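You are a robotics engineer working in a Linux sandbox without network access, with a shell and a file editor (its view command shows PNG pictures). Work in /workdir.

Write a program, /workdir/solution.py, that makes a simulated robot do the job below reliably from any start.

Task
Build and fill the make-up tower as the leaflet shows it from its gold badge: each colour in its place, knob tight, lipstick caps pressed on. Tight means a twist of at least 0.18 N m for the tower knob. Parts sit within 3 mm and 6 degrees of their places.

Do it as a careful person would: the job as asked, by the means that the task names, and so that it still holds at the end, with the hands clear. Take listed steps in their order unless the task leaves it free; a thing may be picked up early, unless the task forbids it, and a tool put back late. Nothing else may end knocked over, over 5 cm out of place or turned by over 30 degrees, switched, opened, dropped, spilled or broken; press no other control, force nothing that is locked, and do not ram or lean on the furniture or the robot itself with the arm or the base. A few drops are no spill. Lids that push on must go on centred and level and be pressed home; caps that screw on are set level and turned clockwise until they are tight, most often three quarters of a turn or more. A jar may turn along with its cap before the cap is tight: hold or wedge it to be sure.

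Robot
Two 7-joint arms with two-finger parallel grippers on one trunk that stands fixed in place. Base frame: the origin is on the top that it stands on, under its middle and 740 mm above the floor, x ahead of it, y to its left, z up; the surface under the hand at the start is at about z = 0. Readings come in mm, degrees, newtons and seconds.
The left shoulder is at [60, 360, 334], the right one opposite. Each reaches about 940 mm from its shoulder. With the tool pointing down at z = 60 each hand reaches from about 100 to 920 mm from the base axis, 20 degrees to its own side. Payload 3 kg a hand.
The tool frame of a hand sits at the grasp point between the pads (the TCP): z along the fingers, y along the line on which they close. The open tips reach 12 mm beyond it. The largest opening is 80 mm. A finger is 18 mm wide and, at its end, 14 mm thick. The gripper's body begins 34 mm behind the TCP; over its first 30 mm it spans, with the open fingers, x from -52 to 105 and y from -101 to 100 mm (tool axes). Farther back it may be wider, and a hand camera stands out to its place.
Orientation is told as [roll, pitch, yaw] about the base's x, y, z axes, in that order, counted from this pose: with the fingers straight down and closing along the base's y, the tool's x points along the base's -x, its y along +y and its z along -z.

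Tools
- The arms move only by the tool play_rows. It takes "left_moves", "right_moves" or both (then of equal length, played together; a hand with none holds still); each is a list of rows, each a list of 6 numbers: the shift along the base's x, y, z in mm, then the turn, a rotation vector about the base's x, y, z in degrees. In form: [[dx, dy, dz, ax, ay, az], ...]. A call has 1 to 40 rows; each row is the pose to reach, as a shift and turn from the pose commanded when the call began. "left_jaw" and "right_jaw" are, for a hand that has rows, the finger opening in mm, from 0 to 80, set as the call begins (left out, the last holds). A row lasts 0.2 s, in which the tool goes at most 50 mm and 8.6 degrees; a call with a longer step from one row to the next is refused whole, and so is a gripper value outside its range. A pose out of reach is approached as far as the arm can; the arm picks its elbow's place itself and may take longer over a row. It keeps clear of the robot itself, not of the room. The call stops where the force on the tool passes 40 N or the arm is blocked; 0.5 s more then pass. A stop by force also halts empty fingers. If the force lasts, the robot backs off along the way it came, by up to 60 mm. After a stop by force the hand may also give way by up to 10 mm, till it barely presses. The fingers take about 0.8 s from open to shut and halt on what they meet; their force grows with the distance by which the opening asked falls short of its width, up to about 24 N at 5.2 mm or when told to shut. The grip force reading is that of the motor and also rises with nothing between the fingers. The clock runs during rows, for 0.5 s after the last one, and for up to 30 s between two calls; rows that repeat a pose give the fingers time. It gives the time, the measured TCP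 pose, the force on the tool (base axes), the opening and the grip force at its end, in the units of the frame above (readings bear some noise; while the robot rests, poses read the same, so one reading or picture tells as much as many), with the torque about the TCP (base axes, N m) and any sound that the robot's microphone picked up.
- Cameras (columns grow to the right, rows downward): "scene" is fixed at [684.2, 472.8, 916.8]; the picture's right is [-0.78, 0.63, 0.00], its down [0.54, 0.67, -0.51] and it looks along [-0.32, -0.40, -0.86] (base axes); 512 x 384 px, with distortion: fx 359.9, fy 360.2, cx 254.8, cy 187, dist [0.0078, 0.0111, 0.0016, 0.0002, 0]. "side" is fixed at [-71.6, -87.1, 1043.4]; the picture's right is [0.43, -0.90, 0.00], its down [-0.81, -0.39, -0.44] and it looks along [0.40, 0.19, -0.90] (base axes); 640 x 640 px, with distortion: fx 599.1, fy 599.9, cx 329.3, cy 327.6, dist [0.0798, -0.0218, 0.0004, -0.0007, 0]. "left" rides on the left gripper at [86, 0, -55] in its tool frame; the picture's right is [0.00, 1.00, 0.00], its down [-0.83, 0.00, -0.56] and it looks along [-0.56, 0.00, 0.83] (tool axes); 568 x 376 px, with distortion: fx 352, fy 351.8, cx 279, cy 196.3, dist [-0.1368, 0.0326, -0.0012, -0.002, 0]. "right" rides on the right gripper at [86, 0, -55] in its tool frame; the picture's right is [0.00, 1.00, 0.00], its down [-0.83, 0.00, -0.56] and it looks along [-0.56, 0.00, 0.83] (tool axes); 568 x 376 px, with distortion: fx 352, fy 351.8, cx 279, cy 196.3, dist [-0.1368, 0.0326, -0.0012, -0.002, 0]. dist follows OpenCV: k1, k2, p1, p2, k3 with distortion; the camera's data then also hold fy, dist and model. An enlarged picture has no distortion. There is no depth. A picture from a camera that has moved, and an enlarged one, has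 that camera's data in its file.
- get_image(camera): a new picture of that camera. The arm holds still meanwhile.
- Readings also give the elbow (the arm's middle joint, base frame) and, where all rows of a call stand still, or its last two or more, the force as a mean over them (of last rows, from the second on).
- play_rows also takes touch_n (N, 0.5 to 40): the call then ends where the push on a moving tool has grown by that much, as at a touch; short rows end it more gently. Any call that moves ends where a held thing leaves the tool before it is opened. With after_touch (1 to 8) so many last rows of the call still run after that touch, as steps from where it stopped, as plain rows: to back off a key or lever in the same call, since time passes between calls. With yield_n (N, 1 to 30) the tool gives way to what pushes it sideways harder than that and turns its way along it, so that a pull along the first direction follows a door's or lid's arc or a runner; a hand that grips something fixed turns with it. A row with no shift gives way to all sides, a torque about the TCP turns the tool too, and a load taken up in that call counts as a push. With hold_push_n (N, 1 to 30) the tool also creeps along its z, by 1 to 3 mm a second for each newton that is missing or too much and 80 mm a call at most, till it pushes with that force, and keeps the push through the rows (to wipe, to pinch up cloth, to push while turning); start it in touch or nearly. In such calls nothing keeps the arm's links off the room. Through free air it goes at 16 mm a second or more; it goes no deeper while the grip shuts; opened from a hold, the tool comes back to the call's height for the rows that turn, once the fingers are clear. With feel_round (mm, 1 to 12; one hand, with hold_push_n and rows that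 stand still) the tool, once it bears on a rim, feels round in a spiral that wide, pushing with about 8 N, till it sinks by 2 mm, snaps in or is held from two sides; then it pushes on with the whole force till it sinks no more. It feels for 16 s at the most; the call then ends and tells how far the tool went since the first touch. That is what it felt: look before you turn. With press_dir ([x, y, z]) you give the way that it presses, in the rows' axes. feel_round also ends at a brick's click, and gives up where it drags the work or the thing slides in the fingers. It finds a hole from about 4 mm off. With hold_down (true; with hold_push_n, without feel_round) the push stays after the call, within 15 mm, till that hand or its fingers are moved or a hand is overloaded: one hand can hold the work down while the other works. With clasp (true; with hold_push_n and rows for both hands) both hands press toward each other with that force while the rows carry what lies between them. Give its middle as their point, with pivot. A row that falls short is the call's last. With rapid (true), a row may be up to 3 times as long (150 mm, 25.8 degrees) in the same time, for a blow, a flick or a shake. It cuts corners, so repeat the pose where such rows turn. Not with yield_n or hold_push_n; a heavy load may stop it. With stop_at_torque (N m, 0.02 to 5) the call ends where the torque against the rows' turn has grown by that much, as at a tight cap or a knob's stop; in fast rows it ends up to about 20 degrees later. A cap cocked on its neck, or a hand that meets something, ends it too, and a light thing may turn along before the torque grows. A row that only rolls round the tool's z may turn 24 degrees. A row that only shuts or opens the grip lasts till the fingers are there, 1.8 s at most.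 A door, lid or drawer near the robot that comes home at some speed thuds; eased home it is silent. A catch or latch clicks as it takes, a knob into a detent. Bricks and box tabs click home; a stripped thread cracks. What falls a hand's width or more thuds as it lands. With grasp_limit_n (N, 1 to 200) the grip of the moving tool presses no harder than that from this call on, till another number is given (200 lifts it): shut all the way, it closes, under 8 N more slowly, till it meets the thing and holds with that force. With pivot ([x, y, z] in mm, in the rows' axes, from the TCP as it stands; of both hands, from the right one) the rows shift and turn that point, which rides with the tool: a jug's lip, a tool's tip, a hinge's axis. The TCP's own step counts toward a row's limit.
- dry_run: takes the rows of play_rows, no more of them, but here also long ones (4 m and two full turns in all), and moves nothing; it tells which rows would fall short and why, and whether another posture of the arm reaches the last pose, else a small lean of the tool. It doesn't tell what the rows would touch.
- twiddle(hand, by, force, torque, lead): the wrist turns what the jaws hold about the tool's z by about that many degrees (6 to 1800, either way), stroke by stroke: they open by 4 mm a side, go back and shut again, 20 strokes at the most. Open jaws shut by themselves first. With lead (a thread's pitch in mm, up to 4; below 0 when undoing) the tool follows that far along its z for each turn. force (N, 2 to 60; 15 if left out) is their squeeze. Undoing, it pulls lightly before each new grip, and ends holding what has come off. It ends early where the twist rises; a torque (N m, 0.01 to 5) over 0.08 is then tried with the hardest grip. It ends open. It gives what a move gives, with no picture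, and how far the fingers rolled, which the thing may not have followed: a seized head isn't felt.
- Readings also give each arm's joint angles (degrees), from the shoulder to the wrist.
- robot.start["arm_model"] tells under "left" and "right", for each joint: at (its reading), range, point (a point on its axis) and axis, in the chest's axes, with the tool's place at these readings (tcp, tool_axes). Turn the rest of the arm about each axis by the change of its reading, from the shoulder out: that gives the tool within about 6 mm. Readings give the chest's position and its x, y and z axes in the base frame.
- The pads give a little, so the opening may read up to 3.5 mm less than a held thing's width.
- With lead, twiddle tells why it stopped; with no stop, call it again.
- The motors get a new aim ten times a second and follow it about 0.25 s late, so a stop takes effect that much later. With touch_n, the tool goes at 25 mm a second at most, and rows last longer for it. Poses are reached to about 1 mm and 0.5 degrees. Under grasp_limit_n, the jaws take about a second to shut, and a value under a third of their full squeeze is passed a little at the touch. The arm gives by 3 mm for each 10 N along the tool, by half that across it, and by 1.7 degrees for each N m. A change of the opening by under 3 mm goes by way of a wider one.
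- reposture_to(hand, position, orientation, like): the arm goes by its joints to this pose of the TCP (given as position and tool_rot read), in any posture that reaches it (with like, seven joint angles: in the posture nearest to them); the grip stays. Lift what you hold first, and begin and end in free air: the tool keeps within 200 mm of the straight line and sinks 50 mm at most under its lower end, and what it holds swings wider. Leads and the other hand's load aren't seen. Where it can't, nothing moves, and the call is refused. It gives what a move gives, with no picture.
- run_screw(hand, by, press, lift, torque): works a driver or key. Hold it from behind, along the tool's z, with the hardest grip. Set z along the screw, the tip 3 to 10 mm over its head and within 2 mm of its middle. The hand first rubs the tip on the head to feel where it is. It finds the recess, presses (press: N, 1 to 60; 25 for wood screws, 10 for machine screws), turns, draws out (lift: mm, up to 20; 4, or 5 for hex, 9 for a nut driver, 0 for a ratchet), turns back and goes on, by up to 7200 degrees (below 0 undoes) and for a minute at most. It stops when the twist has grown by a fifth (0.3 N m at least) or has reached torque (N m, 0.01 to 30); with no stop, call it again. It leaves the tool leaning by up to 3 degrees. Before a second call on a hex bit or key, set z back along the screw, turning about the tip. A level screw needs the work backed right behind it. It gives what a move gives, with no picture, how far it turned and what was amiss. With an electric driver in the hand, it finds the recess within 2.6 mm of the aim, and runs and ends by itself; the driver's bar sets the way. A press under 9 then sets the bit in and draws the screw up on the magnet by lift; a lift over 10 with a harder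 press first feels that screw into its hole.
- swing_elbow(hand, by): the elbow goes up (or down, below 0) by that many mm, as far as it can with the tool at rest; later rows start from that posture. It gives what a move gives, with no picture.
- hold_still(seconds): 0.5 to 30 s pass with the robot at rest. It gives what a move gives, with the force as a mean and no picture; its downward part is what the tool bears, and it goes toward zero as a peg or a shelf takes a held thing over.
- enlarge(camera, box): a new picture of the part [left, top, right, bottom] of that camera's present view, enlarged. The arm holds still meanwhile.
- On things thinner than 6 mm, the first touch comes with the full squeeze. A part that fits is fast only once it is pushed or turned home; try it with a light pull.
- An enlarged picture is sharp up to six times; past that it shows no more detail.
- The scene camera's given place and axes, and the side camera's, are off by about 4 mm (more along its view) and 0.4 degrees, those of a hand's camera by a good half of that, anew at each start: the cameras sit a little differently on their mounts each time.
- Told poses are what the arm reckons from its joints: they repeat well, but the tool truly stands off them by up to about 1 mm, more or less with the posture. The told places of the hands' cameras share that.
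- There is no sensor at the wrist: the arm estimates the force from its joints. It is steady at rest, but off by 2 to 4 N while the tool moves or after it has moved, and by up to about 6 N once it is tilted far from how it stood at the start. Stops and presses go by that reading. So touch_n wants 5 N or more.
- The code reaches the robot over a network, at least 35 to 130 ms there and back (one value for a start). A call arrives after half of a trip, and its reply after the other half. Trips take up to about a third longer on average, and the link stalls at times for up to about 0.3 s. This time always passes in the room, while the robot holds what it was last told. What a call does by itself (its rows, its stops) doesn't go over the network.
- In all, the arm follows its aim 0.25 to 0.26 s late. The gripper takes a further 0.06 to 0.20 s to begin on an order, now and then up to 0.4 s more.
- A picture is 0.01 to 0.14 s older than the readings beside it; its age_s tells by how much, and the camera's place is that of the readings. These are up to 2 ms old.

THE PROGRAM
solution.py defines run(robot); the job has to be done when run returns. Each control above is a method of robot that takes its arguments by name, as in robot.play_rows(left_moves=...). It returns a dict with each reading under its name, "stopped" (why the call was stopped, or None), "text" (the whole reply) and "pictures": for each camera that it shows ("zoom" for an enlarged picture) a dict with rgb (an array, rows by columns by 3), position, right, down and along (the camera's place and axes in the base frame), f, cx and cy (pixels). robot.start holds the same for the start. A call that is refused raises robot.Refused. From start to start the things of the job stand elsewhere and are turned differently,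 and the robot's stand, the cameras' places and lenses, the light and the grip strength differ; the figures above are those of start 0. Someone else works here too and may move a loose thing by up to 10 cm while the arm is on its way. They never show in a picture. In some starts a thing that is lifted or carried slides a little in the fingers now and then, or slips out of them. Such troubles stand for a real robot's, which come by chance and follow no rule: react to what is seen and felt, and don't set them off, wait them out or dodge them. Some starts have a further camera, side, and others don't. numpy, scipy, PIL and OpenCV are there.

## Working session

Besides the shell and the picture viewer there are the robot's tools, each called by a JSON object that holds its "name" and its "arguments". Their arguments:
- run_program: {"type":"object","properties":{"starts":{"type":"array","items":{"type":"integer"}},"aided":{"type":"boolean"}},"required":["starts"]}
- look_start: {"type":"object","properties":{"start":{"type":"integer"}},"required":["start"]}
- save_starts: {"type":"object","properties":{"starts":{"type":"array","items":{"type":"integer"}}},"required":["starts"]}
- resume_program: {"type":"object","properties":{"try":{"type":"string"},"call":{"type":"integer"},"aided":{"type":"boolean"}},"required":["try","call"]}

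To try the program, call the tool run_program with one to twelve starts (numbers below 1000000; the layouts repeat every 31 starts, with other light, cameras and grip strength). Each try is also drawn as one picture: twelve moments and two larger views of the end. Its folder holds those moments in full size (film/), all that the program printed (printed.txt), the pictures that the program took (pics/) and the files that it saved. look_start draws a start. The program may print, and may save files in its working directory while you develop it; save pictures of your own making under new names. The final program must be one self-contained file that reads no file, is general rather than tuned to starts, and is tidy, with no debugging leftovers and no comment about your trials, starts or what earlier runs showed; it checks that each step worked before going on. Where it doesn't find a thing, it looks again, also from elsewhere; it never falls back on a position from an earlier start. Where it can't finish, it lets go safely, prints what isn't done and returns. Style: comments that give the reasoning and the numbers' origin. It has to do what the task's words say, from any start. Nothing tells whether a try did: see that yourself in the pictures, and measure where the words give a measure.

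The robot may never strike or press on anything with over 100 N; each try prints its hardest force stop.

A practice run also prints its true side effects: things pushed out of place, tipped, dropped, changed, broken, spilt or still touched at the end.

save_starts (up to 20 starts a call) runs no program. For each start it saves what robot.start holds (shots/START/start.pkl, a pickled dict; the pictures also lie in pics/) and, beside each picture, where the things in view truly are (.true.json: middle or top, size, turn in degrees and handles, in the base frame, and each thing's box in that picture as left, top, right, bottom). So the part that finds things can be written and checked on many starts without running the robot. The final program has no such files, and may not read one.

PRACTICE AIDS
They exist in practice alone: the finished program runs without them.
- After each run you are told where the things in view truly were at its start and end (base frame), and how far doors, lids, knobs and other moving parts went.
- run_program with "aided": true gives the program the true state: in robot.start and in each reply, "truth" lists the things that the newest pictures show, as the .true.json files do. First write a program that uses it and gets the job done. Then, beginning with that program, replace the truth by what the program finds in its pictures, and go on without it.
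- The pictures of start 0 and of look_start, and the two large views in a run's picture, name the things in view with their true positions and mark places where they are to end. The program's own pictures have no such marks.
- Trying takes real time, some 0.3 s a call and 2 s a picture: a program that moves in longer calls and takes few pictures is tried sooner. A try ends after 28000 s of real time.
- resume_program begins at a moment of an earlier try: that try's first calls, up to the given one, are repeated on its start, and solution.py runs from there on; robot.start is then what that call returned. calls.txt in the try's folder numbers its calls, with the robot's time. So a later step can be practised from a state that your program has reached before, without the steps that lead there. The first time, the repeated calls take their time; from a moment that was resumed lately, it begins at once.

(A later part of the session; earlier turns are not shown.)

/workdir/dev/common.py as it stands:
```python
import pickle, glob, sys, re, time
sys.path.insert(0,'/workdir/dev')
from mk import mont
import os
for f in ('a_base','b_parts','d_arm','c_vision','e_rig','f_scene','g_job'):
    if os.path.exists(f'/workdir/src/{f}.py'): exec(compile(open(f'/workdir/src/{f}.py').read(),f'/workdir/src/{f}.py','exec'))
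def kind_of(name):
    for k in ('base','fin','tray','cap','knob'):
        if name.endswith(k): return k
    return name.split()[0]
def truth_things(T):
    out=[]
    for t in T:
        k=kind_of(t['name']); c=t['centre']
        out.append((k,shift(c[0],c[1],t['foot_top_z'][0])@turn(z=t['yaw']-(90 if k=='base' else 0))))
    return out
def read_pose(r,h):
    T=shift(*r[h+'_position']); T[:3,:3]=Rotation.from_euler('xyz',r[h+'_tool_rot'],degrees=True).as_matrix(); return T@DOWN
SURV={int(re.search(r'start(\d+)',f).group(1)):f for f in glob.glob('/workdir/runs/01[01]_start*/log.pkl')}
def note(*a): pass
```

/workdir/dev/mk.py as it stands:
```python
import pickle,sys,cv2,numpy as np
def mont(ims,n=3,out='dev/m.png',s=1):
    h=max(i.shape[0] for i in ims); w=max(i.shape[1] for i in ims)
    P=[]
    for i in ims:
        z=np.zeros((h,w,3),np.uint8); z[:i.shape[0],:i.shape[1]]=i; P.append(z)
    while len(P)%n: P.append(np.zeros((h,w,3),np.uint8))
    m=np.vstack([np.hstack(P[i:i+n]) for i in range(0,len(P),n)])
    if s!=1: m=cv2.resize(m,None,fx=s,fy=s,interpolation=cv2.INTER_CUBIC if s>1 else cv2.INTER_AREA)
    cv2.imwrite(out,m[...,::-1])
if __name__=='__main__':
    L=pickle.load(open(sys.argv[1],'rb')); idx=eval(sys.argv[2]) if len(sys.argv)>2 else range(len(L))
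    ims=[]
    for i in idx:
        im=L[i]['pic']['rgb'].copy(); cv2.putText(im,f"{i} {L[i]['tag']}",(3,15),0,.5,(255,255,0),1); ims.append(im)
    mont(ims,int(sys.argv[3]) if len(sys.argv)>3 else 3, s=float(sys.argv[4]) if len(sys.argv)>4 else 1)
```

```bash
cd /workdir; cat src/c_vision.py
```

```text
# ---------------------------------------------------------------- pictures

# Red, green and blue of faces that look up, in parts of the table's grey, as measured in pictures.
PAINTS = {"table": (0.85, 0.85, 0.85), "white": (1.6, 1.53, 1.43), "shine": (0.6, 0.6, 0.6), "pad": (0.25, 0.25, 0.25),
          "gold": (1.2, 0.93, 0.42), "fin": (1.6, 1.0, 0.94), "wood": (1.3, 0.9, 0.6), "dark wood": (0.8, 0.55, 0.4),
          "black": (0.5, 0.5, 0.5), "yellow": (1.87, 1.57, 0.6), "green": (1.13, 1.43, 1.08),
          "blue": (0.92, 1.13, 1.47), "purple": (0.8, 0.46, 0.8), "pink": (1.5, 0.9, 1.04),
          "orange": (1.55, 0.87, 0.52), "red": (1.3, 0.45, 0.46), None: (np.nan,) * 3}


def tint(colours):
    """Hue and strength of colours, whatever their brightness, as complex numbers."""
    red, green, blue = np.moveaxis(np.log(np.asarray(colours) + 0.03), -1, 0)
    return (red - blue) / 2 ** 0.5 + 1j * (red + blue - 2 * green) / 6 ** 0.5


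def likeness(colours, paint):
    """From 0 to 1, how much the colours look like the paint. Shine and blur weaken a hue but keep it."""
    seen = tint(colours)
    if paint in ("white", "black"):
        return np.clip((0.25 - np.abs(seen)) / 0.1, 0, 1)
    wanted = tint(PAINTS[paint])
    seen = seen * np.conj(wanted) / abs(wanted)
    strong = np.clip(2.5 * seen.real / abs(wanted) - 0.5, 0, 1)
    return strong * np.exp(-(seen.imag / (0.03 + 0.2 * np.abs(seen))) ** 2)


def table_grey(rgb):
    """The middle one of the colours without much hue, which is the table's."""
    sample = rgb[::4, ::4].reshape(-1, 3) + 1.0
    plain = np.abs(tint(sample)) < 0.22
    return np.median(sample[plain] if plain.any() else sample, 0)


def camera_pose(data):
    pose = shift(*data["position"])
    pose[:3, :3] = Rotation.from_matrix(np.column_stack([data["right"], data["down"], data["along"]])).as_matrix()
    return pose


class Picture:
    """One picture of a hand camera, in parts of the table's grey. `riders` are the fingers and their load."""

    def __init__(self, data, grey, camera, riders):
        self.camera, self.riders = camera, riders
        self.focal = np.array([data["f"], data.get("fy", data["f"])])
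        self.centre = np.array([data["cx"], data["cy"]])
        self.lens = np.array(data.get("dist", np.zeros(5)), float)
        self.size = np.array(data["rgb"].shape[1::-1])
        self.colours = cv2.GaussianBlur((data["rgb"] / grey).astype(np.float32), (0, 0), 0.7)

    def without(self, count):
        """The same picture, with the last so many riders no longer taken to hide anything."""
        bare = copy(self)
        bare.riders = self.riders[:-count]
        return bare

    def pixels(self, points, camera=None):
        camera = self.camera if camera is None else camera
        local = (points - camera[:3, 3]) @ camera[:3, :3]
        x, y = np.moveaxis(np.clip(local[..., :2] / np.maximum(local[..., 2:], 1), -1.5, 1.5), -1, 0)
        k1, k2, p1, p2, k3 = self.lens
        square = x * x + y * y
        radial = 1 + square * (k1 + square * (k2 + square * k3))
        bent = np.stack([x * radial + 2 * p1 * x * y + p2 * (square + 2 * x * x),
                         y * radial + 2 * p2 * x * y + p1 * (square + 2 * y * y)], -1)
        return bent * self.focal + self.centre

    def inside(self, pixels, margin=3):
        return ((pixels > margin) & (pixels < self.size - 1 - margin)).all(-1)

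    def at(self, pixels, image=None):
        """The colours, or another image's values, at a table of pixels."""
        return cv2.remap(self.colours if image is None else image, pixels.astype(np.float32), None,
                         cv2.INTER_LINEAR, borderMode=cv2.BORDER_REPLICATE)

    def cover(self, solids):
        """An image that is one where the fingers or these solids are."""
        image = np.zeros(self.size[::-1], np.float32)
        for solid in [*self.riders, *solids]:
            rim = np.exp(2j * np.pi * np.arange(12) / 12) if solid.round else np.array([1 + 1j, 1 - 1j, 1j - 1, -1 - 1j])
            corners = np.c_[np.tile(np.c_[rim.real, rim.imag], (2, 1)), np.repeat([-1, 1], len(rim))] * solid.half
            corners = carried(solid.pose, corners)
            if ((corners - self.camera[:3, 3]) @ self.camera[:3, 2] > 20).all():
                cv2.fillConvexPoly(image, cv2.convexHull(self.pixels(corners).astype(np.int32)), 1)
        return cv2.dilate(image, np.ones((5, 5)))

    def shows(self, points, others=()):
        """Which of the points are in the picture and not hidden."""
        eye = self.camera[:3, 3]
        hidden = cast(eye, unit(points - eye), [*self.riders, *others])[2] < np.linalg.norm(points - eye, axis=1)
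        return self.inside(self.pixels(points)) & ~hidden

    def strange(self, points, paint, others):
        """How much each point shows the paint although nothing known has it there; below zero if it doesn't."""
        eye, solids, pixels = self.camera[:3, 3], [*self.riders, *others], self.pixels(points)
        which, _, depth = cast(eye, unit(points - eye), solids)
        known = np.array([solid.paint in (paint, None) for solid in solids] + [False])[which]
        level = likeness(self.colours, paint) * (self.colours.max(-1) < 0.6 if paint == "black" else 1)
        seen = self.at(pixels[None], cv2.GaussianBlur(level.astype(np.float32), (0, 0), 4))[0]
        return (seen - 0.3) * (self.inside(pixels) & (depth > np.linalg.norm(points - eye, axis=1)) & ~known)


# ---------------------------------------------------------------- matching shapes to pictures

def edges(solid, eye, spacing):
    """Rows of point, direction and the way to the rounded corner, along the solid's edges."""
    def line(start, end):
        count = max(3, round(np.linalg.norm(end - start) / spacing))
        points = start + np.outer((np.arange(count) + 0.5) / count, end - start)
        return np.c_[points, np.tile(unit(end - start), (count, 1)), np.zeros((count, 3))]

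    rows, (radius, _, half) = [], solid.half
    if solid.round:
        eye = carried(inverse(solid.pose), eye)
        for wall, z in itertools.product([radius, solid.bore][:1 + bool(solid.bore)], (-half, half)):
            angles = np.linspace(0, 2 * np.pi, round(2 * np.pi * wall / spacing), endpoint=False)
            out = np.c_[np.cos(angles), np.sin(angles), 0 * angles]
            sunk = -0.29 * solid.fillet * (z > 0) * (out + [0, 0, 1])  # a quarter round's middle
            rows.append(np.c_[wall * out + [0, 0, z], np.cross([0, 0, 1], out), sunk])
        for side in (-1, 1) if np.hypot(*eye[:2]) > radius else ():
            angle = np.arctan2(eye[1], eye[0]) + side * np.arccos(radius / np.hypot(*eye[:2]))
            limb = radius * np.array([np.cos(angle), np.sin(angle), 0])
            rows.append(line(limb - [0, 0, half], limb + [0, 0, half - solid.fillet]))
    else:
        for corner, axis in itertools.product(itertools.product((-1, 1), repeat=3), range(3)):
            if corner[axis] < 0:
                start = solid.half * corner
                rows.append(line(start, start * (1 - 2 * np.eye(3)[axis])))
    rows = np.vstack(rows).reshape(-1, 3, 3) @ solid.pose[:3, :3].T
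    rows[:, 0] += solid.pose[:3, 3]
    return rows


class Outline:
    """The edges of a shape that a picture should show, and the step in colour across each.

    Looking for that very step keeps a match off shadows and off the other side of a thin wall.
    """

    def __init__(self, picture, shape, pose, others, camera=None):
        camera = picture.camera if camera is None else camera
        eye, solids = camera[:3, 3], placed(pose, shape)
        depth = np.linalg.norm(pose[:3, 3] - eye)
        spacing = max(1 + max(solid.half.max() for solid in shape) / 35, 2.5 * depth / picture.focal[0])
        rows = [edges(solid, eye, spacing) for solid in solids]
        owner = np.repeat(np.arange(len(rows)), [len(r) for r in rows])
        points, directions, sunk = np.moveaxis(np.vstack(rows), 1, 0)
        across = unit(np.cross(points - eye, directions))
        solids += [*others, *picture.riders]
        paints = np.array([PAINTS[solid.paint] for solid in solids] + [PAINTS["table"]])
        sides, own = [], []
        for side in (-0.2, 0.2):
            which, normals, far = cast(eye, unit(points + side * across - eye), solids)
            # Upright faces get about half the light, and what lies behind an edge is in its shade.
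            shade = (0.55 + 0.45 * normals[:, 2].clip(0)) * np.where((which == owner) | (which < 0), 1, 0.87)
            sides.append(paints[which] * shade[:, None])
            own.append(which == owner)
        step = np.nan_to_num(sides[1] - sides[0])
        pixels = picture.pixels(points + sunk, camera)
        along = unit(picture.pixels(points + sunk + 0.1 * directions, camera) - pixels)
        normals = along[:, ::-1] * [-1, 1]
        scale = ((picture.pixels(points + sunk + across, camera) - pixels) * normals).sum(1)
        size = np.linalg.norm(step, axis=1)
        keep = (own[0] | own[1]) & (size > 0.2) & picture.inside(pixels)
        self.picture, self.count = picture, keep.sum()
        self.points = carried(inverse(pose), (points + sunk)[keep])
        self.normals = (normals * np.sign(scale)[:, None])[keep]
        self.scale = np.abs(scale[keep])  # pixels to a mm
        # Shadows change the brightness but not the hue, so a step in hue is trusted where there is one.
        hue = step - step.mean(1, keepdims=True)
        sought = hue + (step - hue) * np.clip(1.5 - np.linalg.norm(hue, axis=1, keepdims=True) / 0.14, 0.05, 1)
        self.step = sought[keep] / (sought * step)[keep].sum(1, keepdims=True)
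        self.weights = np.minimum(size[keep], 0.8)
        self.inward = np.where(own[1], 1.0, -1.0)[keep]
        self.paints = np.array([solid.paint for solid in shape], object)[owner[keep]]

    def found(self, spots, half):
        """The steps across the edges (the last axis but one of `spots`), in parts of those expected."""
        found = ((self.picture.at(spots + half) - self.picture.at(spots - half)) * self.step).sum(-1)
        return np.where(self.paints == "shine", np.abs(found), found)  # shine may be light or dark

    def agreement(self, poses, width):
        """For each pose, the weighted sum of the steps that are found within `width` mm."""
        pixels = self.picture.pixels(self.points @ poses[:, :3, :3].transpose(0, 2, 1) + poses[:, None, :3, 3])
        half = self.normals * np.maximum(width * self.scale, 1.3)[:, None]
        return np.clip(self.found(pixels, half) / 0.5, -1, 1) @ self.weights

    def painted(self, pose, paint):
        """The likeness to the paint just inside the edges that should have it."""
        pixels = self.picture.pixels(carried(pose, self.points))
        pixels += self.normals * (self.inward * np.maximum(self.scale, 2))[:, None]
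        return likeness(self.picture.at(pixels[None])[0], paint)[self.paints == paint]

    def measure(self, pixels, reach):
        """How far from these pixels the steps lie within `reach` mm, and how sure each is."""
        span = np.maximum(reach * self.scale, 1.5)[:, None]
        offsets = np.linspace(-1, 1, 21) * span
        found = self.found(pixels + offsets.T[..., None] * self.normals, self.normals * np.maximum(span / 8, 0.8)).T
        best = (found * np.exp(-0.5 * (offsets / span) ** 2)).argmax(1)
        rows = np.arange(len(best))
        for _ in range(3):  # the nearer steps were favoured; this climbs to the chosen one's peak
            best = np.clip(best, 1, 19)
            best += np.sign(found[rows, best + 1] - found[rows, best - 1]).astype(int) * (
                np.maximum(found[rows, best + 1], found[rows, best - 1]) > found[rows, best])
        inner = np.clip(best, 1, 19)
        before, peak, after = (found[rows, inner + k] for k in (-1, 0, 1))
        fine = np.clip(0.5 * (before - after) / np.minimum(before - 2 * peak + after, -1e-6), -1, 1)
        sure = np.clip(peak / 0.2, 0, 1) ** 2 * (best == inner) * self.weights
        return offsets[rows, inner] + fine * span[:, 0] / 10, sure


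def outlines(pictures, shape, pose, others):
    middle = carried(pose, [0, 0, 15])
    near = [solid for solid in others if distance(middle, solid) < 250]
    found = [Outline(picture, shape, pose, near) for picture in pictures]
    return [outline for outline in found if outline.count >= 12]


def changed(pose, frame, change):
    """The pose after a shift and turn in the frame's axes, about the frame's origin."""
    return frame @ shift(*change[:3]) @ turn(*change[3:]) @ inverse(frame) @ pose


ON_TABLE = (20, 20, 0, 0, 0, 20)  # how far a standing thing may be off: x, y, z and the turns about them


def fit(pictures, shape, pose, others=(), spread=ON_TABLE, reaches=(3, 1.5, 0.7), camera_spread=(0,) * 6):
    """Moves a shape, and the camera on its mount if that has a spread, till the edges match.

    The spreads are the errors to be expected: in level axes that are turned with the shape, and in the camera's.
    """
    frame = upright(pose)
    spread = np.r_[spread, camera_spread].astype(float)
    free, change = np.flatnonzero(spread), np.zeros(12)
    near = [solid for solid in others if distance(pose[:3, 3], solid) < 250]

    def state(change):
        return changed(pose, frame, change[:6]), shift(*change[6:9]) @ turn(*change[9:])

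    for reach in reaches:
        trials = [state(change + 0.05 * np.eye(12)[k]) for k in free]
        now, mount = state(change)
        slopes, offsets, weights = [], [], []
        for picture in pictures:
            outline = Outline(picture, shape, now, near, picture.camera @ mount)
            if outline.count < 12:
                continue
            pixels = picture.pixels(carried(now, outline.points), picture.camera @ mount)
            offset, sure = outline.measure(pixels, reach)
            moves = [picture.pixels(carried(p, outline.points), picture.camera @ m) - pixels for p, m in trials]
            # A pixel's noise and the shape's own error make one unit; neighbours err alike, so that
            # a picture counts as some twenty measurements.
            error = np.hypot(0.4, (0.15 + reach / 6) * outline.scale)
            slopes.append((np.stack(moves, 1) * outline.normals[:, None]).sum(-1) / 0.05 / error[:, None])
            offsets.append(offset / error)
            weights.append(sure * 20 / max(outline.weights.sum(), 20))
        if not slopes:
            break
        slopes, offsets, weights = np.vstack(slopes), np.concatenate(offsets), np.concatenate(weights)
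        step, prior = np.zeros(len(free)), spread[free] ** -2.0
        for tolerance in (9, 4, 2, 1.5, 1.5):
            weighted = slopes.T * weights / (1 + ((offsets - slopes @ step) / tolerance) ** 2)
            step = np.linalg.solve(weighted @ slopes + np.diag(prior), weighted @ offsets - prior * change[free])
        change[free] += step
    return state(change)


def match(pictures, shape, pose, others=(), paint=None):
    """From 0 to 1, how well the two best pictures show the shape there; None if none can tell."""
    scores = []
    for outline in outlines(pictures, shape, pose, others):
        score = outline.agreement(pose[None], 0.6)[0] / (outline.weights.sum() + 2)
        if paint:
            colour = outline.painted(pose, paint)
            score *= min(1, 1.6 * colour.mean()) if len(colour) > 5 else 0.5
        scores.append(score)
    return np.mean(sorted(scores)[-2:]) if scores else None


def disc(radius, step):
    line = np.arange(-(radius // step), radius // step + 1) * step
    return np.array([(x, y, 0) for x in line for y in line if np.hypot(x, y) <= radius])


def search(pictures, shape, poses, shifts, others, step):
    """Of the poses, each tried with all the shifts, which lie a step apart, the one that fits best."""
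    best, best_score = poses[0], -np.inf
    for pose in poses:
        trials = np.tile(pose, (len(shifts), 1, 1))
        trials[:, :3, 3] += carried(turn(z=heading(pose)), shifts)
        seen = outlines(pictures, shape, pose, others)
        if seen:
            scores = sum(o.agreement(trials, 0.7 * step) for o in seen) / sum(o.weights.sum() + 5 for o in seen)
            if scores.max() > best_score:
                best, best_score = trials[scores.argmax()], scores.max()
    return best


def settle(pictures, shape, poses, radius, others, step=1.5, spread=ON_TABLE):
    """A search and a fit. Long edges outweigh short ones till they are matched, so it is done twice."""
    for _ in range(1 if all(solid.round for solid in shape) else 2):
        pose = search(pictures, shape, poses, disc(radius, step), others, step)
        poses = [fit(pictures, shape, pose, others, spread, reaches=(1.4 * step, 1.2, 0.7))[0]]
    return poses[0]


def tumble(pictures, shape, place, middle, others):
    """The best pose at any angle for a shape that has its middle within some 15 mm of the place."""
    for widest, angle, radius, step in ((180, 20, 15, 3), (16, 8, 4.5, 1.5)):
        tilts = [turn(*tilt * turn(z=yaw)[:3, 0]) for tilt in range(0, widest + 1, angle)
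                 for yaw in np.linspace(0, 360, 1 + int(360 / angle * np.sin(np.radians(tilt))), endpoint=False)]
        shifts = np.vstack([disc(radius, step) + [0, 0, z] for z in np.arange(-radius, radius + 1, step)])
        pose = search(pictures, shape, [place @ tilt @ inverse(middle) for tilt in tilts], shifts, others, step)
        place = pose @ middle
    return fit(pictures, shape, pose, others, (10, 10, 10, 10, 10, 10))[0]


NARROWEST = 448.0  # the table reaches so far to each side at least, for the arms' feet stand on it
CELL = 4.0  # of the table's map, which reaches as far as the arms do
MAP = np.stack(np.meshgrid(np.arange(-180, 900, CELL), np.arange(-900, 900, CELL), indexing="ij"), -1)


class Overview:
    """Pictures laid over each other on a map of the table, to tell where to look for a thing."""

    def __init__(self, pictures):
        self.pictures, self.lookups = pictures, {}
        # The table is grey; the floor and the furniture round it are wood.
        plain = self.blend(lambda colours: np.abs(tint(colours)) < 0.2, 0)
        cells = cv2.findNonZero((blurred(np.nan_to_num(plain), 15) > 0.8).astype(np.uint8))
        self.table = np.zeros(MAP.shape[:2], np.uint8)
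        if cells is not None:
            cv2.fillConvexPoly(self.table, cv2.convexHull(cells), 1)
        floor = blurred(np.nan_to_num(1 - plain), 45) > 0.58 * blurred(np.isfinite(plain), 45) + 0.01
        self.table &= 1 - cv2.dilate(floor.astype(np.uint8), np.ones((5, 5)))

    def blend(self, level, height, others=()):
        """The mean over the pictures of an image made from their colours, for each cell at that height."""
        if height not in self.lookups:
            points = np.dstack([MAP, np.full(MAP.shape[:2], height)])
            self.lookups[height] = [picture.pixels(points).astype(np.float32) for picture in self.pictures]
        total, views = np.zeros((2, *MAP.shape[:2]))
        for picture, pixels in zip(self.pictures, self.lookups[height]):
            shown = picture.inside(pixels) & (picture.at(pixels, picture.cover(others)) < 0.5)
            total += shown * picture.at(pixels, level(picture.colours).astype(np.float32))
            views += shown
        return total / np.where(views > 0, views, np.nan)

    def spots(self, paint, height, radius, count, others):
        """The free places on the table where a patch of that paint and size stands out most."""
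        def level(colours):
            bright = np.log(colours.min(-1) + 0.03)
            if paint == "black":  # a black lid may shine like the table, but its rim is always dark
                return 8 * np.clip(cv2.GaussianBlur(bright, (0, 0), 3) - bright - 0.04, 0, 0.2) * likeness(colours, paint)
            return bright if paint == "white" else likeness(colours, paint)

        levels = np.where(self.table, self.blend(level, height, others), np.nan)
        if paint == "white":  # what is lighter than its surroundings counts, what is darker may be a hollow in it
            levels = (levels - blurred(np.nan_to_num(levels), 60) / (blurred(np.isfinite(levels), 60) + 1e-3)).clip(0)
        levels = np.nan_to_num(levels)
        line = np.arange(-int(radius / CELL) - 2, int(radius / CELL) + 3) * CELL / (1.2 * radius)
        dome = np.clip(1 - line ** 2 - line[:, None] ** 2, 0, 1)
        inner, outer = cv2.filter2D(levels, -1, dome / dome.sum()), blurred(levels, max(5, radius / 3))
        # It has to stand out on seven sides of eight: a neighbour may be alike, but a line isn't a patch.
        sides = [np.roll(outer, np.round(turn(z=45 * k)[:2, 0] * (1.3 * radius + 12) / CELL).astype(int), (0, 1))
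                 for k in range(8)]
        patch = inner - np.sort(sides, 0)[-2]
        peaks = (inner == cv2.dilate(inner, np.ones((len(line) // 2 | 1,) * 2))) & (patch > 0.015)
        if not peaks.any():
            return []
        # A patch that hugs something else is more likely its shadow.
        room = clearance(np.c_[MAP[peaks], np.full(peaks.sum(), 10)][:, None], np.zeros(1), others, min(radius, 25))
        order = np.argsort(-patch[peaks] * room ** 2)
        return MAP[peaks][order[room[order] > 5][:count]]

    def leaflet(self):
        """The leaflet's pose, from its foot: a straight step to white, 420 long and no longer."""
        level = self.blend(lambda colours: np.log(colours.min(-1) + 0.03), 0)
        steps = np.nan_to_num(np.clip(np.roll(level, -1, 0) - np.roll(level, 1, 0), -0.3, 0.3))
        along = np.arange(-300, 301, CELL)
        best, pose = 0, None
        for yaw in range(-30, 31):
            kernel = np.zeros((91, len(along)), np.float32)
            cells = carried(turn(z=yaw), np.c_[0 * along, along, 0 * along])[:, :2] / CELL
            rows, columns = np.round(cells + np.array(kernel.shape) // 2).astype(int).T
            kernel[rows, columns] = np.where(np.abs(along) < 210, 1, -1)
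            scores = cv2.filter2D(steps, -1, kernel, borderType=cv2.BORDER_CONSTANT) * (MAP[..., 0] > 300)
            if scores.max() > best:
                best, pose = scores.max(), shift(*MAP.reshape(-1, 2)[scores.argmax()]) @ turn(z=yaw)
        return pose if best > 10 else None

    def width(self, side):
        """How far it is clear to that side: to a straight step from the table to a wall, or as far as is seen."""
        levels = np.dstack([self.blend(lambda colours: np.log(colours[..., k] + 0.03), 0) for k in range(3)])
        levels = np.ma.masked_invalid(levels[np.abs(MAP[:, 0, 0] - 330) < 230, ::side])
        steps, ys = levels[:, 4:] - levels[:, :-4], side * MAP[0, ::side, 1][2:-2]
        seen = (steps[..., 0].count(0) > 0.4 * len(steps)) & (ys > NARROWEST - 20)
        # The table's ends give steps of 0.15 and more, shadows and the pictures' seams 0.09 at the most.
        sizes = np.linalg.norm(np.ma.median(steps, 0).filled(0), axis=1) * seen
        edge = np.argmax(sizes > max(0.12, 0.7 * sizes.max()))
        beyond = np.ma.median(levels[:, edge + 5:edge + 15].reshape(-1, 3), 0).filled(0)
        note("width", side, ys[edge], sizes.max(), ys[seen].max(), abs(tint(np.exp(beyond))))
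        if sizes.max() > 0.12 and abs(tint(np.exp(beyond))) < 0.23:  # the floor, being wood, has a stronger hue
            return ys[edge] + CELL
        return ys[seen].max(initial=NARROWEST)

    def find(self, shape, paint, poses, others, tries=4):
        """Scores and poses of the likeliest places of a shape that rests in one of these poses."""
        paints = {solid.paint for solid in shape}
        clue = "white" if "white" in paints and slant(poses[0]) > 45 else paint  # a fallen pot shows little lid
        coloured = [solid for solid in placed(poses[0], shape) if solid.paint == clue]
        middle = np.mean([solid.pose[:3, 3] for solid in coloured], 0)
        radius = max((np.abs(solid.pose[:2, 3] - middle[:2]) + np.abs(solid.pose[:2, :3]) @ solid.half).max()
                     for solid in coloured)
        found = []
        for spot in self.spots(clue, 10 * round(middle[2] / 10), radius, tries, others):
            trials = [shift(*spot) @ pose for pose in poses]
            pictures = nearest(self.pictures, trials[0], 3)
            pose = settle(pictures, shape, trials[::2], 28 + radius / 4, others, 2.2 + radius / 60)
            if len(poses) > 1 and (match(pictures, shape, pose, others) or 0) > 0.1:
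                spot = (pose @ inverse(poses[0]))[:2, 3]
                pose = settle(pictures, shape, [shift(*spot) @ rest for rest in poses], 5, others, 2.2)
            point = carried(pose @ inverse(poses[0]), [[*middle[:2], 10]])
            if clearance(point, np.zeros(1), others) > min(radius, 19) - 8 - 10 * (slant(pose) > 45):
                found.append((match(pictures, shape, pose, others, paint) or 0, pose))
        return sorted(found, key=lambda item: -item[0])


def blurred(level, width):
    return cv2.GaussianBlur(level.astype(np.float32), (0, 0), width / CELL)


def nearest(pictures, pose, count):
    """The pictures that have this place nearest to their middle and not behind the fingers."""
    middle = carried(pose, [[0, 0, 15]])
    showing = [picture for picture in pictures if picture.shows(middle)[0]]
    return sorted(showing, key=lambda picture: np.linalg.norm(picture.pixels(middle) - picture.centre))[:count]
```

```bash
cd /workdir; cat src/e_rig.py; cat dev/harness.py dev/build.py dev/rep.py dev/ev.sh
```

```text
# ---------------------------------------------------------------- driving a hand

TRAVEL = 210.0  # the TCP's height on the way: a fin hangs 43 below it, and the full tower is 147 high
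HOVER = 80.0  # this far over a thing the hand camera has it in the middle of its picture
EMPTY = 1.2  # a smaller opening holds nothing: a fin, the thinnest thing, reads 2.4
TABLE = box((-2000, 2000), (-2000, 2000), (-50, 0))


def raised(pose, height=TRAVEL):
    return shift(z=max(0, height - pose[2, 3])) @ pose


def paced(poses, step=45.0, angle=7.5):
    """Rows at an even pace along a string of poses. A row may go 50 mm and turn 8.6 degrees."""
    changes = np.array([difference(a, b) for a, b in zip(poses, poses[1:])])
    lengths = np.maximum(np.linalg.norm(changes[:, :3], axis=1) / step, np.linalg.norm(changes[:, 3:], axis=1) / angle)
    ends = np.cumsum(lengths + 1e-9)
    marks = np.linspace(0, ends[-1], int(ends[-1]) + 2)[1:]
    legs = np.minimum(np.searchsorted(ends, marks), len(ends) - 1)
    return [nudged(poses[k + 1], changes[k] * (mark - ends[k]) / (lengths[k] + 1e-9)) for k, mark in zip(legs, marks)]


def spaced(start, end, step):
    """Even steps from one number to another, both included."""
    return np.linspace(start, end, int(np.ceil(abs(end - start) / step)) + 1)


class Hand:
    """One arm with its gripper, its camera and what it holds."""

    def __init__(self, robot, name):
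        chest = shift(*robot.start["chest position"])
        chest[:3, :3] = np.array(robot.start["chest axes"]).T
        self.robot, self.name, self.arm = robot, name, Arm(robot.start["arm_model"][name], chest)
        self.side = 1 if name == "left" else -1
        self.mount = np.eye(4)  # how the camera sits off its told place
        self.greys, self.offsets = [], []
        self.load = self.held = None  # the thing in the fingers, and its pose in the tool frame
        self.tries = 0  # to bring it to its seat in this grip
        # High up before its own shoulder, a hand is out of the other one's way.
        self.rest = tool_pose((360, 410 * self.side, 560), 0)
        self.resting = self.bulk(self.arm.posture(self.rest))
        self.clear = tool_pose((400, 120 * self.side, 440), 0)  # far from the walls, the post and the table
        self.trail = []  # the way back from where it went last
        self.aim, self.readings = np.eye(4), 0
        self.read(robot.start)

    def read(self, reply):
        """Takes in the readings. The arm repeats more finely than they tell, so its aim follows their mean."""
        self.pose = shift(*reply[self.name + "_position"])
        self.pose[:3, :3] = Rotation.from_euler("xyz", reply[self.name + "_tool_rot"], degrees=True).as_matrix()
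        self.pose = self.pose @ DOWN
        self.joints = np.array(reply[self.name + "_joint angles"], float)
        self.width = reply[self.name + "_width"]
        self.force, self.torque = (np.array(reply[self.name + key]) for key in ("_force", "_ft_torque"))
        off = difference(self.aim, self.pose)
        lost = reply["stopped"] or np.linalg.norm(off[:3]) > 2.5 or np.linalg.norm(off[3:]) > 1.5
        self.readings = 1 if lost else min(self.readings + 1, 6)
        self.aim = nudged(self.aim, off / self.readings)
        self.heard = reply.get("heard")
        if self.load and self.width < EMPTY:
            dropped, self.load = self.load, None
            dropped.pose = self.pose @ self.held
            note("DROPPED", dropped.kind, dropped.pose, reply["stopped"], self.heard)
            raise Lost(dropped)
        if self.load:
            self.load.pose = self.pose @ self.held

    def rows(self, poses):
        """Past half a turn a rotation vector flips over, but the robot wants it carried on."""
        rows = np.array([difference(self.aim, pose) for pose in poses])
        for before, spin in zip(rows[:, 3:], rows[1:, 3:]):
            spin[:] = min(spin, spin - 360 * unit(spin), key=lambda same: np.linalg.norm(same - before))
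        return rows

    def play(self, poses, jaw=None, **options):
        """Goes through the poses and tells why it stopped, if it did."""
        if jaw is not None:
            options[self.name + "_jaw"] = float(jaw)
        while poses:
            # A call has 40 rows at most, and its rotation vectors have to stay under half a turn.
            turns = np.array([np.linalg.norm(difference(self.aim, pose)[3:]) for pose in poses[:40]])
            count = np.argmax(np.r_[turns, 180] > 160)
            reply = self.robot.play_rows(**{self.name + "_moves": self.rows(poses[:count]).tolist()}, **options)
            self.aim, poses = poses[count - 1], poses[count:]
            self.read(reply)
            if reply["stopped"]:
                return reply["stopped"]
            poses = poses and paced([self.aim, poses[0]], 48, 8.2) + poses[1:]
            options.pop(self.name + "_jaw", None)
        return None

    def press(self, poses, **options):
        """Like play, against something that the arm gives way to: its aim stays where it was sent."""
        stopped = self.play(poses, **options)
        self.aim = self.aim if stopped else poses[-1]
        return stopped

    def line(self, *goals, step=45.0, **options):
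        """Straight from goal to goal."""
        legs = zip([self.aim, *goals], goals)
        return self.play([pose for leg in legs for pose in paced(leg, step)], **options)

    def jaws(self, opening, **options):
        self.play([self.aim], opening, **options)

    def can_follow(self, poses):
        """Whether the robot itself finds all of these poses in reach."""
        rows = self.rows(poses)[::-max(3, len(poses) // 39 + 1)][::-1]
        return "fall short" not in self.robot.dry_run(**{self.name + "_moves": rows.tolist()})["text"]

    def is_at(self, pose, margin):
        return np.abs(difference(self.pose, pose)).max() < margin

    def twisted(self):
        """How far the joints have wandered from the elbow-up posture, which they do over many moves."""
        return np.abs(self.joints - self.arm.posture(self.pose))[:6].max()

    def untwist(self):
        """Goes to the resting pose joint by joint."""
        with suppress(self.robot.Refused):
            reply = self.robot.reposture_to(hand=self.name, position=self.rest[:3, 3].tolist(), orientation=[0, 0, 0],
                                            like=self.arm.posture(self.rest).tolist())
            note("UNTWIST", self.name, self.joints, reply[self.name + "_joint angles"], reply["stopped"])
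            self.aim = self.rest
            self.read(reply)

    def steady_torque(self):
        """The mean of a few readings at rest; a single one is off by about 0.05 N m."""
        torques = []
        for _ in range(4):
            self.read(self.robot.hold_still(seconds=0.5))
            torques.append(self.torque)
        note("torques", np.array(torques)[:, 2])
        return np.mean(torques, 0)

    def bulk(self, joints):
        """The arm as solids, for the other one to keep off."""
        centres, radii = self.arm.balls(joints[None], beads((0, 0, -30), (0, 0, -200), 3, 105))
        return [cylinder(r, z - r, z + r, None, x, y) for (x, y, z), r in zip(centres[0], radii)] + self.arm.foot

    def look(self):
        """A new picture. The colour cast belongs to the camera, the brightness to each picture."""
        data = self.robot.get_image(camera=self.name)["pictures"][self.name]
        grey = table_grey(data["rgb"])
        self.greys.append(grey / grey.mean())
        # The cast is taken from the first pictures, which show mostly table.
        grey = np.median(self.greys[:5], 0) * grey.mean()
        # The camera's told place is steadier than the readings, but stands off them by a fixed shift.
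        tool = camera_pose(data) @ inverse(CAMERA)
        self.offsets.append(self.pose[:3, 3] - tool[:3, 3])
        self.pose = shift(*np.mean(self.offsets, 0)) @ tool
        if self.load:
            self.load.pose = self.pose @ self.held
        half = self.width / 2
        fingers = [solid for side in (-1, 1)
                   for solid in (box((-10.5, 10.5), (side * (half - 1.5), side * (half + 15)), (-7, 11)),
                                 box((-12, 12), (side * (half + 2), side * (half + 28)), (-40, -5)))]
        riders = placed(self.pose, fingers) + (self.load.solids() if self.load else [])
        return Picture(data, grey, self.pose @ CAMERA @ self.mount, riders)

    def calibrate(self, pictures):
        """Finds the camera's true place on its mount from the open fingers, and corrects the pictures.

        The black pads show two sure edges: the tip, and the seam to the white finger. Their places
        are means over many pictures. The unpainted boxes keep all other edges out of the fit.
        """
        pads, fingers = [], []
        for side in (-1, 1):
            inner, groove, seam, outer = side * (self.width / 2 + np.array([0, 3.5, 9.4, 14]))
            pads.append(box((0, 9), (groove, seam), (-3, 9.3), "pad"))
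            fingers += [box((0, 9), (seam, outer), (-3, 9.3), "white"), box((-9, 9.1), (inner, groove), (-3, 9.4)),
                        box((-9, 9.1), (inner, outer), (-9, -3))]
        changes = []
        for picture in pictures:
            tool, bare = picture.camera @ inverse(CAMERA), picture.without(len(picture.riders))
            mount = fit([bare], pads, tool, placed(tool, fingers), (0,) * 6, reaches=(7, 4, 2, 1, 0.7),
                        camera_spread=(2, 2, 3, 0.1, 0.1, 0.15))[1]
            changes.append(difference(np.eye(4), mount))
        self.mount = nudged(np.eye(4), np.median(changes, 0))
        for picture in pictures:
            picture.camera = picture.camera @ self.mount


def camera_at(position, yaw, lean):
    """The tool pose that has the hand camera at this position."""
    return tool_pose(position, yaw, lean) @ shift(*-CAMERA[:3, 3])
# ======== development harness
import pickle as _pk, time as _tm, sys as _sys, os as _os
def _fmt(v):
    if isinstance(v,np.ndarray) and v.shape==(4,4): return '<%.1f %.1f %.1f|%.1f%s>'%(*v[:3,3],heading(v),' s%.1f'%slant(v) if slant(v)>.05 else '')
    if isinstance(v,(np.ndarray,list,tuple)): return '['+' '.join(_fmt(x) for x in v)+']'
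    if isinstance(v,(float,np.floating)): return ('%.2f' if abs(v)<3 else '%.1f')%v
    return str(v)
class Proxy:
    def __init__(s,robot,n=0): s.r=robot; s.start=robot.start; s.Refused=robot.Refused; s.n=n; s.last=None; s.npic=0; s.spent=0; s.t0=_tm.time(); s.simt=s.sim0=robot.start.get('time',0)
    def __getattr__(s,name):
        def f(**k):
            if s.simt-s.sim0>LIMIT: raise RuntimeError('time limit')
            t=_tm.time(); r=getattr(s.r,name)(**k); s.spent+=_tm.time()-t; s.n+=1; s.last=r; s.simt=r.get('time',s.simt)
            with open('calls.pkl','ab') as o: _pk.dump((s.n,name,k,r),o)
            return r
        return f
_P=None
def note(*a):
    with open('notes.txt','a') as o: o.write('%d '%_P.n+' '.join(_fmt(x) for x in a)+'\n')
def snapshot(job,tag):
    d=dict(n=_P.n,start={k:v for k,v in _P.start.items() if k not in('pictures','text','truth')},done=len(STEPS)-len(_STEPS),walls=[tuple(w) for w in job.walls],
           things=[dict(kind=t.kind,pose=t.pose,on=job.things.index(t.on) if t.on else None) for t in job.things],
           hands=[{k:((job.things.index(v) if v else None) if k=='load' else v) for k,v in vars(h).items() if k not in('robot','arm','resting')} for h in job.hands])
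    _pk.dump(d,open(f'state_{_P.n:04d}_{tag}.pkl','wb'))
def restore(path):
    import base64; d=_pk.loads(base64.b64decode(path)); _P.start=d['start']; _P.n=d['n']
    job=Job(_P); job.things=[Thing(t['kind'],t['pose']) for t in d['things']]
    for x,t in zip(job.things,d['things']): x.on=None if t['on'] is None else job.things[t['on']]
    job.base=job.all('base')[0]; del _STEPS[:d['done']]; job.walls=[Solid(*w) for w in d.get('walls',[])]
    for h,v in zip(job.hands,d['hands']):
        vars(h).update(v); h.load=job.things[h.load] if h.load is not None else None
    return job
RESUME=None
LIMIT=2000
_STEPS=list(STEPS)
def main(job):
    try: job.build(_STEPS)
    except Trouble as t: print('Stopped:',t,len(_STEPS)); note('STOPPED',t)
    job.withdraw()
_pers=Job.persist; _again=Scene.find_again
def _persist(self,step,*a):
    snapshot(self,step.__name__+'_'+getattr(a[0],'kind','')); return _pers(self,step,*a)
def _find_again(self,lost):
    snapshot(self,'lost%d'%self.things.index(lost)); return _again(self,lost)
Job.persist=_persist; Scene.find_again=_find_again
def run(robot):
    global _P
    _P=Proxy(robot)
    job=restore(RESUME) if RESUME else Job(_P)
    try: main(job)
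    except Exception:
        import traceback; note(traceback.format_exc()); print(traceback.format_exc().splitlines()[-1][:100])
    note('END real',round(_tm.time()-_P.t0),'in calls',round(_P.spent),'sim',_P.simt,'cpu',round(_tm.process_time()))
import sys
names=['a_base','b_parts','d_arm','c_vision','e_rig','f_scene','g_job']
if len(sys.argv)>1 and sys.argv[1]=='final':
    open('/workdir/solution.py','w').write(''.join(open(f'/workdir/src/{n}.py').read() for n in names))
else:
    extra=sys.argv[1] if len(sys.argv)>1 else ''
    s=''.join(open(f'/workdir/src/{n}.py').read() for n in names)+'\n'+open('/workdir/dev/harness.py').read()+'\n'+(open(extra).read() if extra else '')
    import re,base64
    m=re.search(r"^RESUME='(.*)'",s,re.M)
    if m: s=s.replace(m.group(0),'RESUME=%r'%base64.b64encode(open(m.group(1),'rb').read()))
    open('/workdir/solution.py','w').write(s)
from common import *
from calls import calls
class Run:
    """Pictures of a logged run, as the program saw them."""
    def __init__(s,pat):
        s.d=glob.glob(f'/workdir/runs/{pat}')[0]; s.C={n:(name,k,r) for n,name,k,r in calls(s.d)}
        s.states={int(os.path.basename(f)[6:10]):pickle.load(open(f,'rb')) for f in glob.glob(s.d+'/state_*.pkl')}
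    def state(s,n):
        ks=[k for k in s.states if k<=n]; return s.states[max(ks) if ks else min(s.states)]
    def job(s,n):
        d=s.state(n)
        class Rb: start=d['start']; Refused=RuntimeError
        job=Job(Rb)
        job.things=[Thing(t['kind'],t['pose']) for t in d['things']]
        for x,t in zip(job.things,d['things']): x.on=job.all('base')[0] if t.get('seated') else None if t.get('on') is None else job.things[t['on']]
        job.base=job.all('base')[0]; job.walls=[Solid(*w) for w in d.get('walls',[])]
        if not hasattr(s,'cal'):
            s.cal={}
            for h in job.hands:
                ns=[n for n,(name,k,r) in s.C.items() if name=='get_image' and k['camera']==h.name]
                if len(ns) and min(s.C)<5:
                    P=[s.pic(n,job) for n in ns[:12]]; h.width=80; h.calibrate(P[:5]); s.cal[h.name]=dict(mount=h.mount,greys=h.greys,offsets=h.offsets)
                else: s.cal[h.name]={k:d['hands'][HANDS.index(h.name)][k] for k in('mount','greys','offsets')}
        for h in job.hands: vars(h).update({k:(list(v) if k!='mount' else v) for k,v in s.cal[h.name].items()})
        return job
    def pic(s,n,job=None):
        job=job or s.job(n); name,k,r=s.C[n]; h=job.hands[HANDS.index(k['camera'])]
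        m=max(i for i in s.C if i<n and 'left_position' in s.C[i][2]); h.read(s.C[m][2])
        class Rb: get_image=staticmethod(lambda **k: r)
        h.robot=Rb; p=h.look(); p.rgb=r['pictures'][h.name]['rgb']; p.tool=h.pose; p.hand=h.name; p.n=n; p.width=h.width
        p.truth=truth_things(r['truth']) if r.get('truth') else None; p.raw=r.get('truth')
        return p
def draw(p,items,others=(),s=2,crop=None):
    im=cv2.resize((255*(p.rgb/255.)**.75).astype(np.uint8),None,fx=s,fy=s,interpolation=cv2.INTER_CUBIC)
    for shape,pose in items:
        o=Outline(p,shape,pose,list(others)); px=p.pixels(carried(pose,o.points))
        if not o.count: continue
        f=o.found(px[None],o.normals*np.maximum(.6*o.scale,1.3)[:,None])[0]
        for (u,v),x in zip((px+.5)*s-.5,f): cv2.circle(im,(int(round(u)),int(round(v))),0 if s<3 else 1,(0,255,0) if x>.2 else (255,255,0) if x>-.1 else (255,0,0),-1)
    if crop: im=im[int(crop[1]*s):int(crop[3]*s),int(crop[0]*s):int(crop[2]*s)].copy()
    cv2.putText(im,str(p.n),(3,15),0,.5,(255,255,0),1); return im
def near(p,kind,pose): return min((q for k,q in p.truth if k==kind),key=lambda q:np.linalg.norm(q[:3,3]-pose[:3,3]))
# dev/ev.sh run [from-line-regex]: the eventful notes
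grep -v " locate \|[0-9] tower \| turned \| torques \| UNTWIST\| released 0.00\| PHOTO\| grasp None\| width " runs/$1/notes.txt | awk -v a=${2:-0} -v b=${3:-99999} '$1+0>=a && $1+0<=b' | sed -E 's/ \[[-0-9. ]*\] None$//; s/stopped in row.*//; s/ \[0.00 0.00 1.00\]$//' | cut -c1-${W:-170}
```

```bash
cd /workdir; cat dev/t57.py; grep -H " mouth " runs/0[23]*/notes.txt | cut -c1-140; cat /tmp/sub.py
```

```text
import sys; sys.path.insert(0,'/workdir/dev')
from rep import *
import re
ims=[]
for f in sorted(glob.glob('/workdir/runs/0[23]*/notes.txt')):
    ev=re.findall(r'^(\d+) mouth <(\S+) (\S+) (\S+)\|(\S+?)(?: s(\S+))?> (\w+) (\S+)',open(f).read(),re.M)
    if not ev: continue
    name=f.split('/')[-2]; R=Run(name)
    for n,x,y,z,h,s,closed,v in ev:
        p=R.pic(int(n)); pose=shift(float(x),float(y),float(z))@turn(z=float(h))@turn(x=float(s or 0))
        c=p.pixels(carried(pose,[0,0,18])).astype(int); im=cv2.getRectSubPix(p.rgb,(70,70),(float(c[0]),float(c[1])))
        im=cv2.resize(im,None,fx=3,fy=3,interpolation=cv2.INTER_CUBIC); cv2.putText(im,f'{name[:3]}/{name[9:]} {n} {v}',(3,15),0,.5,(255,255,0),1); ims.append(im)
mont(ims,5)
runs/029_start37/notes.txt:654 mouth <404.7 -247.5 0.0|1.2> True 0.02
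runs/030_start37/notes.txt:470 mouth <292.3 -118.3 10.3|8.6 s90.0> True 0.07
runs/030_start37/notes.txt:527 mouth <428.1 -131.6 10.3|16.3 s90.0> True 0.25
runs/031_start38/notes.txt:546 mouth <269.6 -598.0 0.0|1.3> True 0.24
runs/031_start52/notes.txt:435 mouth <263.5 -169.4 0.0|1.0> True 0.01
runs/032_start43/notes.txt:799 mouth <324.8 -252.8 148.6|-83.6 s179.5> False 0.12
runs/032_start43/notes.txt:907 mouth <315.5 -173.5 148.3|96.2 s178.9> False 0.15
runs/032_start43/notes.txt:1094 mouth <459.0 75.9 10.3|173.1 s90.0> False 0.06
def sub(f,a,b,c=1):
    f='/workdir/'+f; s=open(f).read(); assert s.count(a)>=1,(f,a); assert c!=1 or s.count(a)==1,(f,a,s.count(a)); open(f,'w').write(s.replace(a,b))
```

```bash
cd /workdir; ls runs | tail -30; W=190 bash dev/ev.sh $(ls runs | grep 032 | grep 43) 700 1200 | grep -v " down \| released" | head -120
```

```text
029_start50
029_start54
030_start33
030_start34
030_start37
030_start38
030_start40
030_start42
030_start44
030_start45
030_start46
030_start48
030_start54
030_start55
031_start33
031_start37
031_start38
031_start47
031_start49
031_start51
031_start52
031_start55
031_start56
031_start57
031_start58
031_start59
032_start39
032_start41
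032_start43
032_start55
707 sits orange [0.84 -0.78 -1.16 -0.00 -0.00 0.01] 0.49
707 DONE 13
707 plan directly red right <337.0 -360.0 0.0|0.6> 15.0 2.84 11.5 34
726 sits red [0.42 0.29 -0.75 -0.00 -0.00 -0.01] 0.61
726 DONE 14
726 plan directly cap left <443.2 -207.1 0.0|0.9> 15.0 1.20 2.19 34.6
739 FORCED cap [0 0 50]
741 DROPPED cap <325.2 -253.3 189.8|-68.8 s0.3> None None
741 TROUBLE Lost("the cap isn't where it was")
752 cap [[0.33 <225.6 -306.0 0.0|-0.0>] [0.29 <185.6 -314.6 10.3|27.8 s90.0>] [0.28 <382.2 -361.5 0.0|-0.0>] [0.28 <417.4 -372.7 10.3|-57.3 s90.0>]]
760 examine cap <225.6 -306.0 0.0|-0.0> 2 [<238.6 -302.0 0.0|-0.0> <237.5 -295.1 10.3|-16.6 s90.0>] [0 0]
768 examine cap <185.6 -314.6 10.3|27.8 s90.0> 2 [<186.4 -327.1 0.0|0.0> <196.5 -352.4 10.3|-139.0 s90.0>] [0 0]
777 examine cap <382.2 -361.5 0.0|-0.0> 2 [<373.4 -371.5 0.0|-0.0> <366.6 -366.4 10.3|142.7 s90.0>] [0 0]
784 examine cap <417.4 -372.7 10.3|-57.3 s90.0> 2 [<411.8 -373.9 0.0|0.0> <382.9 -392.0 10.3|113.6 s90.0>] [0 0]
796 in tower cap [<-0.0 40.1 128.5|90.0> <-40.1 0.0 128.5|180.0> <-0.0 -40.1 128.5|-90.0> <40.1 0.0 128.5|0.0> <-44.0 -48.0 52.0|-0.0 s0.1>] 2.00 [<325.0 -253.0 148.6|-83.4 s179.5> <359.0 -2
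799 mouth <324.8 -252.8 148.6|-83.6 s179.5> False 0.12
799 plan directly cap left <325.1 -252.8 111.6|-83.6 s0.5> 15.0 1.18 2.19 34.6 [-0.01 -0.00 1.00]
818 sits cap [0.37 -1.66 -1.79 0.00 -0.00 0.00] 0.90
820 pressed cap -0.61 None
821 DONE 15
821 plan directly cap right <484.8 -401.2 0.0|0.7> 15.0 0.88 2.52 34.6
842 sits cap [1.09 0.43 -1.44 -0.00 0.00 -0.05] 0.61
844 pressed cap -0.48 None
845 DONE 16
845 plan directly cap right <450.3 -580.4 0.0|0.3> 15.0 0.90 2.95 34.6
856 FORCED cap [0 0 80]
858 DROPPED cap <317.4 -173.6 220.2|35.6 s0.2> None None
858 TROUBLE Lost("the cap isn't where it was")
869 cap [[0.32 <160.3 -156.5 10.3|3.5 s90.0>] [0.32 <194.8 -180.9 0.0|-0.0>] [0.27 <-72.6 -76.6 10.3|-179.0 s90.0>] [0.20 <-79.4 -80.7 0.0|-0.0>]]
875 examine cap <160.3 -156.5 10.3|3.5 s90.0> 2 [<153.3 -165.0 0.0|-0.0> <145.1 -187.8 10.3|94.1 s90.0>] [0 0]
881 examine cap <194.8 -180.9 0.0|-0.0> 2 [<209.2 -182.5 0.0|0.0> <198.3 -190.1 10.3|-144.3 s90.0>] [0.26 0.21]
892 examine cap <-72.6 -76.6 10.3|-179.0 s90.0> 2 [<-74.0 -62.9 0.0|0.0> <-47.7 -56.3 10.3|-83.9 s90.0>] [0.04 0]
904 in tower cap [<-0.0 -40.1 128.5|-90.0> <40.1 -0.0 128.5|-0.0> <-44.0 -48.0 52.0|-0.0 s0.1>] 1.99 [<315.8 -173.6 148.3|96.0 s178.9> <284.2 -215.8 127.9|31.9 s171.8> <358.2 -175.4 14.8|-17
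907 mouth <315.5 -173.5 148.3|96.2 s178.9> False 0.15
907 plan by_a_spot cap left <315.5 -173.5 148.3|96.2 s178.9> 122.0 1.70 5.0 34.6 [0.52 0.66 0.54]
916 ASIDE
920 aside [0.30 0.18 4.3 0.09 0.18 -0.01]
924 plan directly cap right <365.5 -643.7 0.0|0.4> 15.0 0.93 2.95 34.6
944 sits cap [5.2 0.85 -1.11 0.00 0.00 0.01] 0.03
946 pressed cap -5.9 None
947 TROUBLE Lost("the cap isn't where it was")
958 again base [-1.20 0.45 0.00 -0.00 0.00 0.73] 0.44
958 still there cap 0.03
969 cap [[0.43 <336.9 -346.9 0.0|-0.0>] [0.41 <199.1 -302.1 0.0|-0.0>] [0.39 <365.1 -100.3 10.3|-50.5 s90.0>] [0.22 <306.1 -360.9 10.3|66.6 s90.0>]]
980 examine cap <336.9 -346.9 0.0|-0.0> 2 [<324.2 -346.5 0.0|-0.0> <321.2 -330.6 10.3|7.1 s90.0>] [-0.00 0]
987 examine cap <199.1 -302.1 0.0|-0.0> 2 [<196.0 -304.1 0.0|0.0> <199.1 -276.0 10.3|1.0 s90.0>] [0 0]
996 examine cap <365.1 -100.3 10.3|-50.5 s90.0> 2 [<343.1 -115.5 0.0|0.2> <335.7 -124.8 10.3|128.6 s90.0>] [0.05 0.15]
1006 in tower cap [<-0.0 -40.1 128.5|-90.0> <40.1 -0.0 128.5|0.0> <-44.0 -48.0 52.0|-0.0 s0.1>] 1.99 [<329.3 -175.3 125.2|92.0 s151.6> <282.3 -217.3 126.4|30.5 s172.7> <354.7 -160.7 49.2|-17
1030 plan directly cap left <460.0 78.5 10.3|-135.0 s90.0> 45.0 5.0 2.29 34.6 [0.00 -0.71 0.71]
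1050 sits cap [-1.82 0.58 -1.68 -0.00 0.00 0.01] 0.58
1052 pressed cap 2.33 None
1053 DONE 17
1053 plan by_a_spot cap left <338.9 -171.7 125.2|101.1 s151.6> 122.0 8.6 5.0 28.6 [0.48 -0.00 0.88]
1061 ASIDE
1065 aside [-0.20 0.00 -1.80 -0.19 0.03 -0.20]
1069 plan directly cap left <460.0 78.5 10.3|-135.0 s90.0> 45.0 5.0 2.36 34.6 [0.00 -0.71 0.71]
1073 TROUBLE Lost("the cap isn't where it was")
1084 cap [[0.86 <464.7 111.3 10.3|-7.1 s90.0>] [0.35 <461.5 85.5 0.0|-0.0>] [0.24 <336.0 -124.2 10.3|129.6 s90.0>] [0.13 <226.2 460.3 0.0|0.0>]]
1091 examine cap <464.7 111.3 10.3|-7.1 s90.0> 2 [<468.5 99.9 0.0|-0.0> <460.0 74.6 10.3|172.7 s90.0>] [0.16 0.75]
1094 mouth <459.0 75.9 10.3|173.1 s90.0> False 0.06
1094 plan directly cap left <463.5 112.6 10.3|173.1 s90.0> 45.0 5.1 2.36 34.6 [-0.08 -0.70 0.71]
1115 sits cap [-0.50 -0.31 -0.49 0.00 -0.00 -0.04] 0.87
1117 pressed cap -0.40 None
1118 DONE 18
1120 END real 2824 in calls 2363 sim 2094.3 cpu 361
```

```bash
cd /workdir; export OMP_NUM_THREADS=1; timeout 500 python3 dev/t57.py; grep -n "def mont" -A12 dev/common.py
```

```text
(no output)
```

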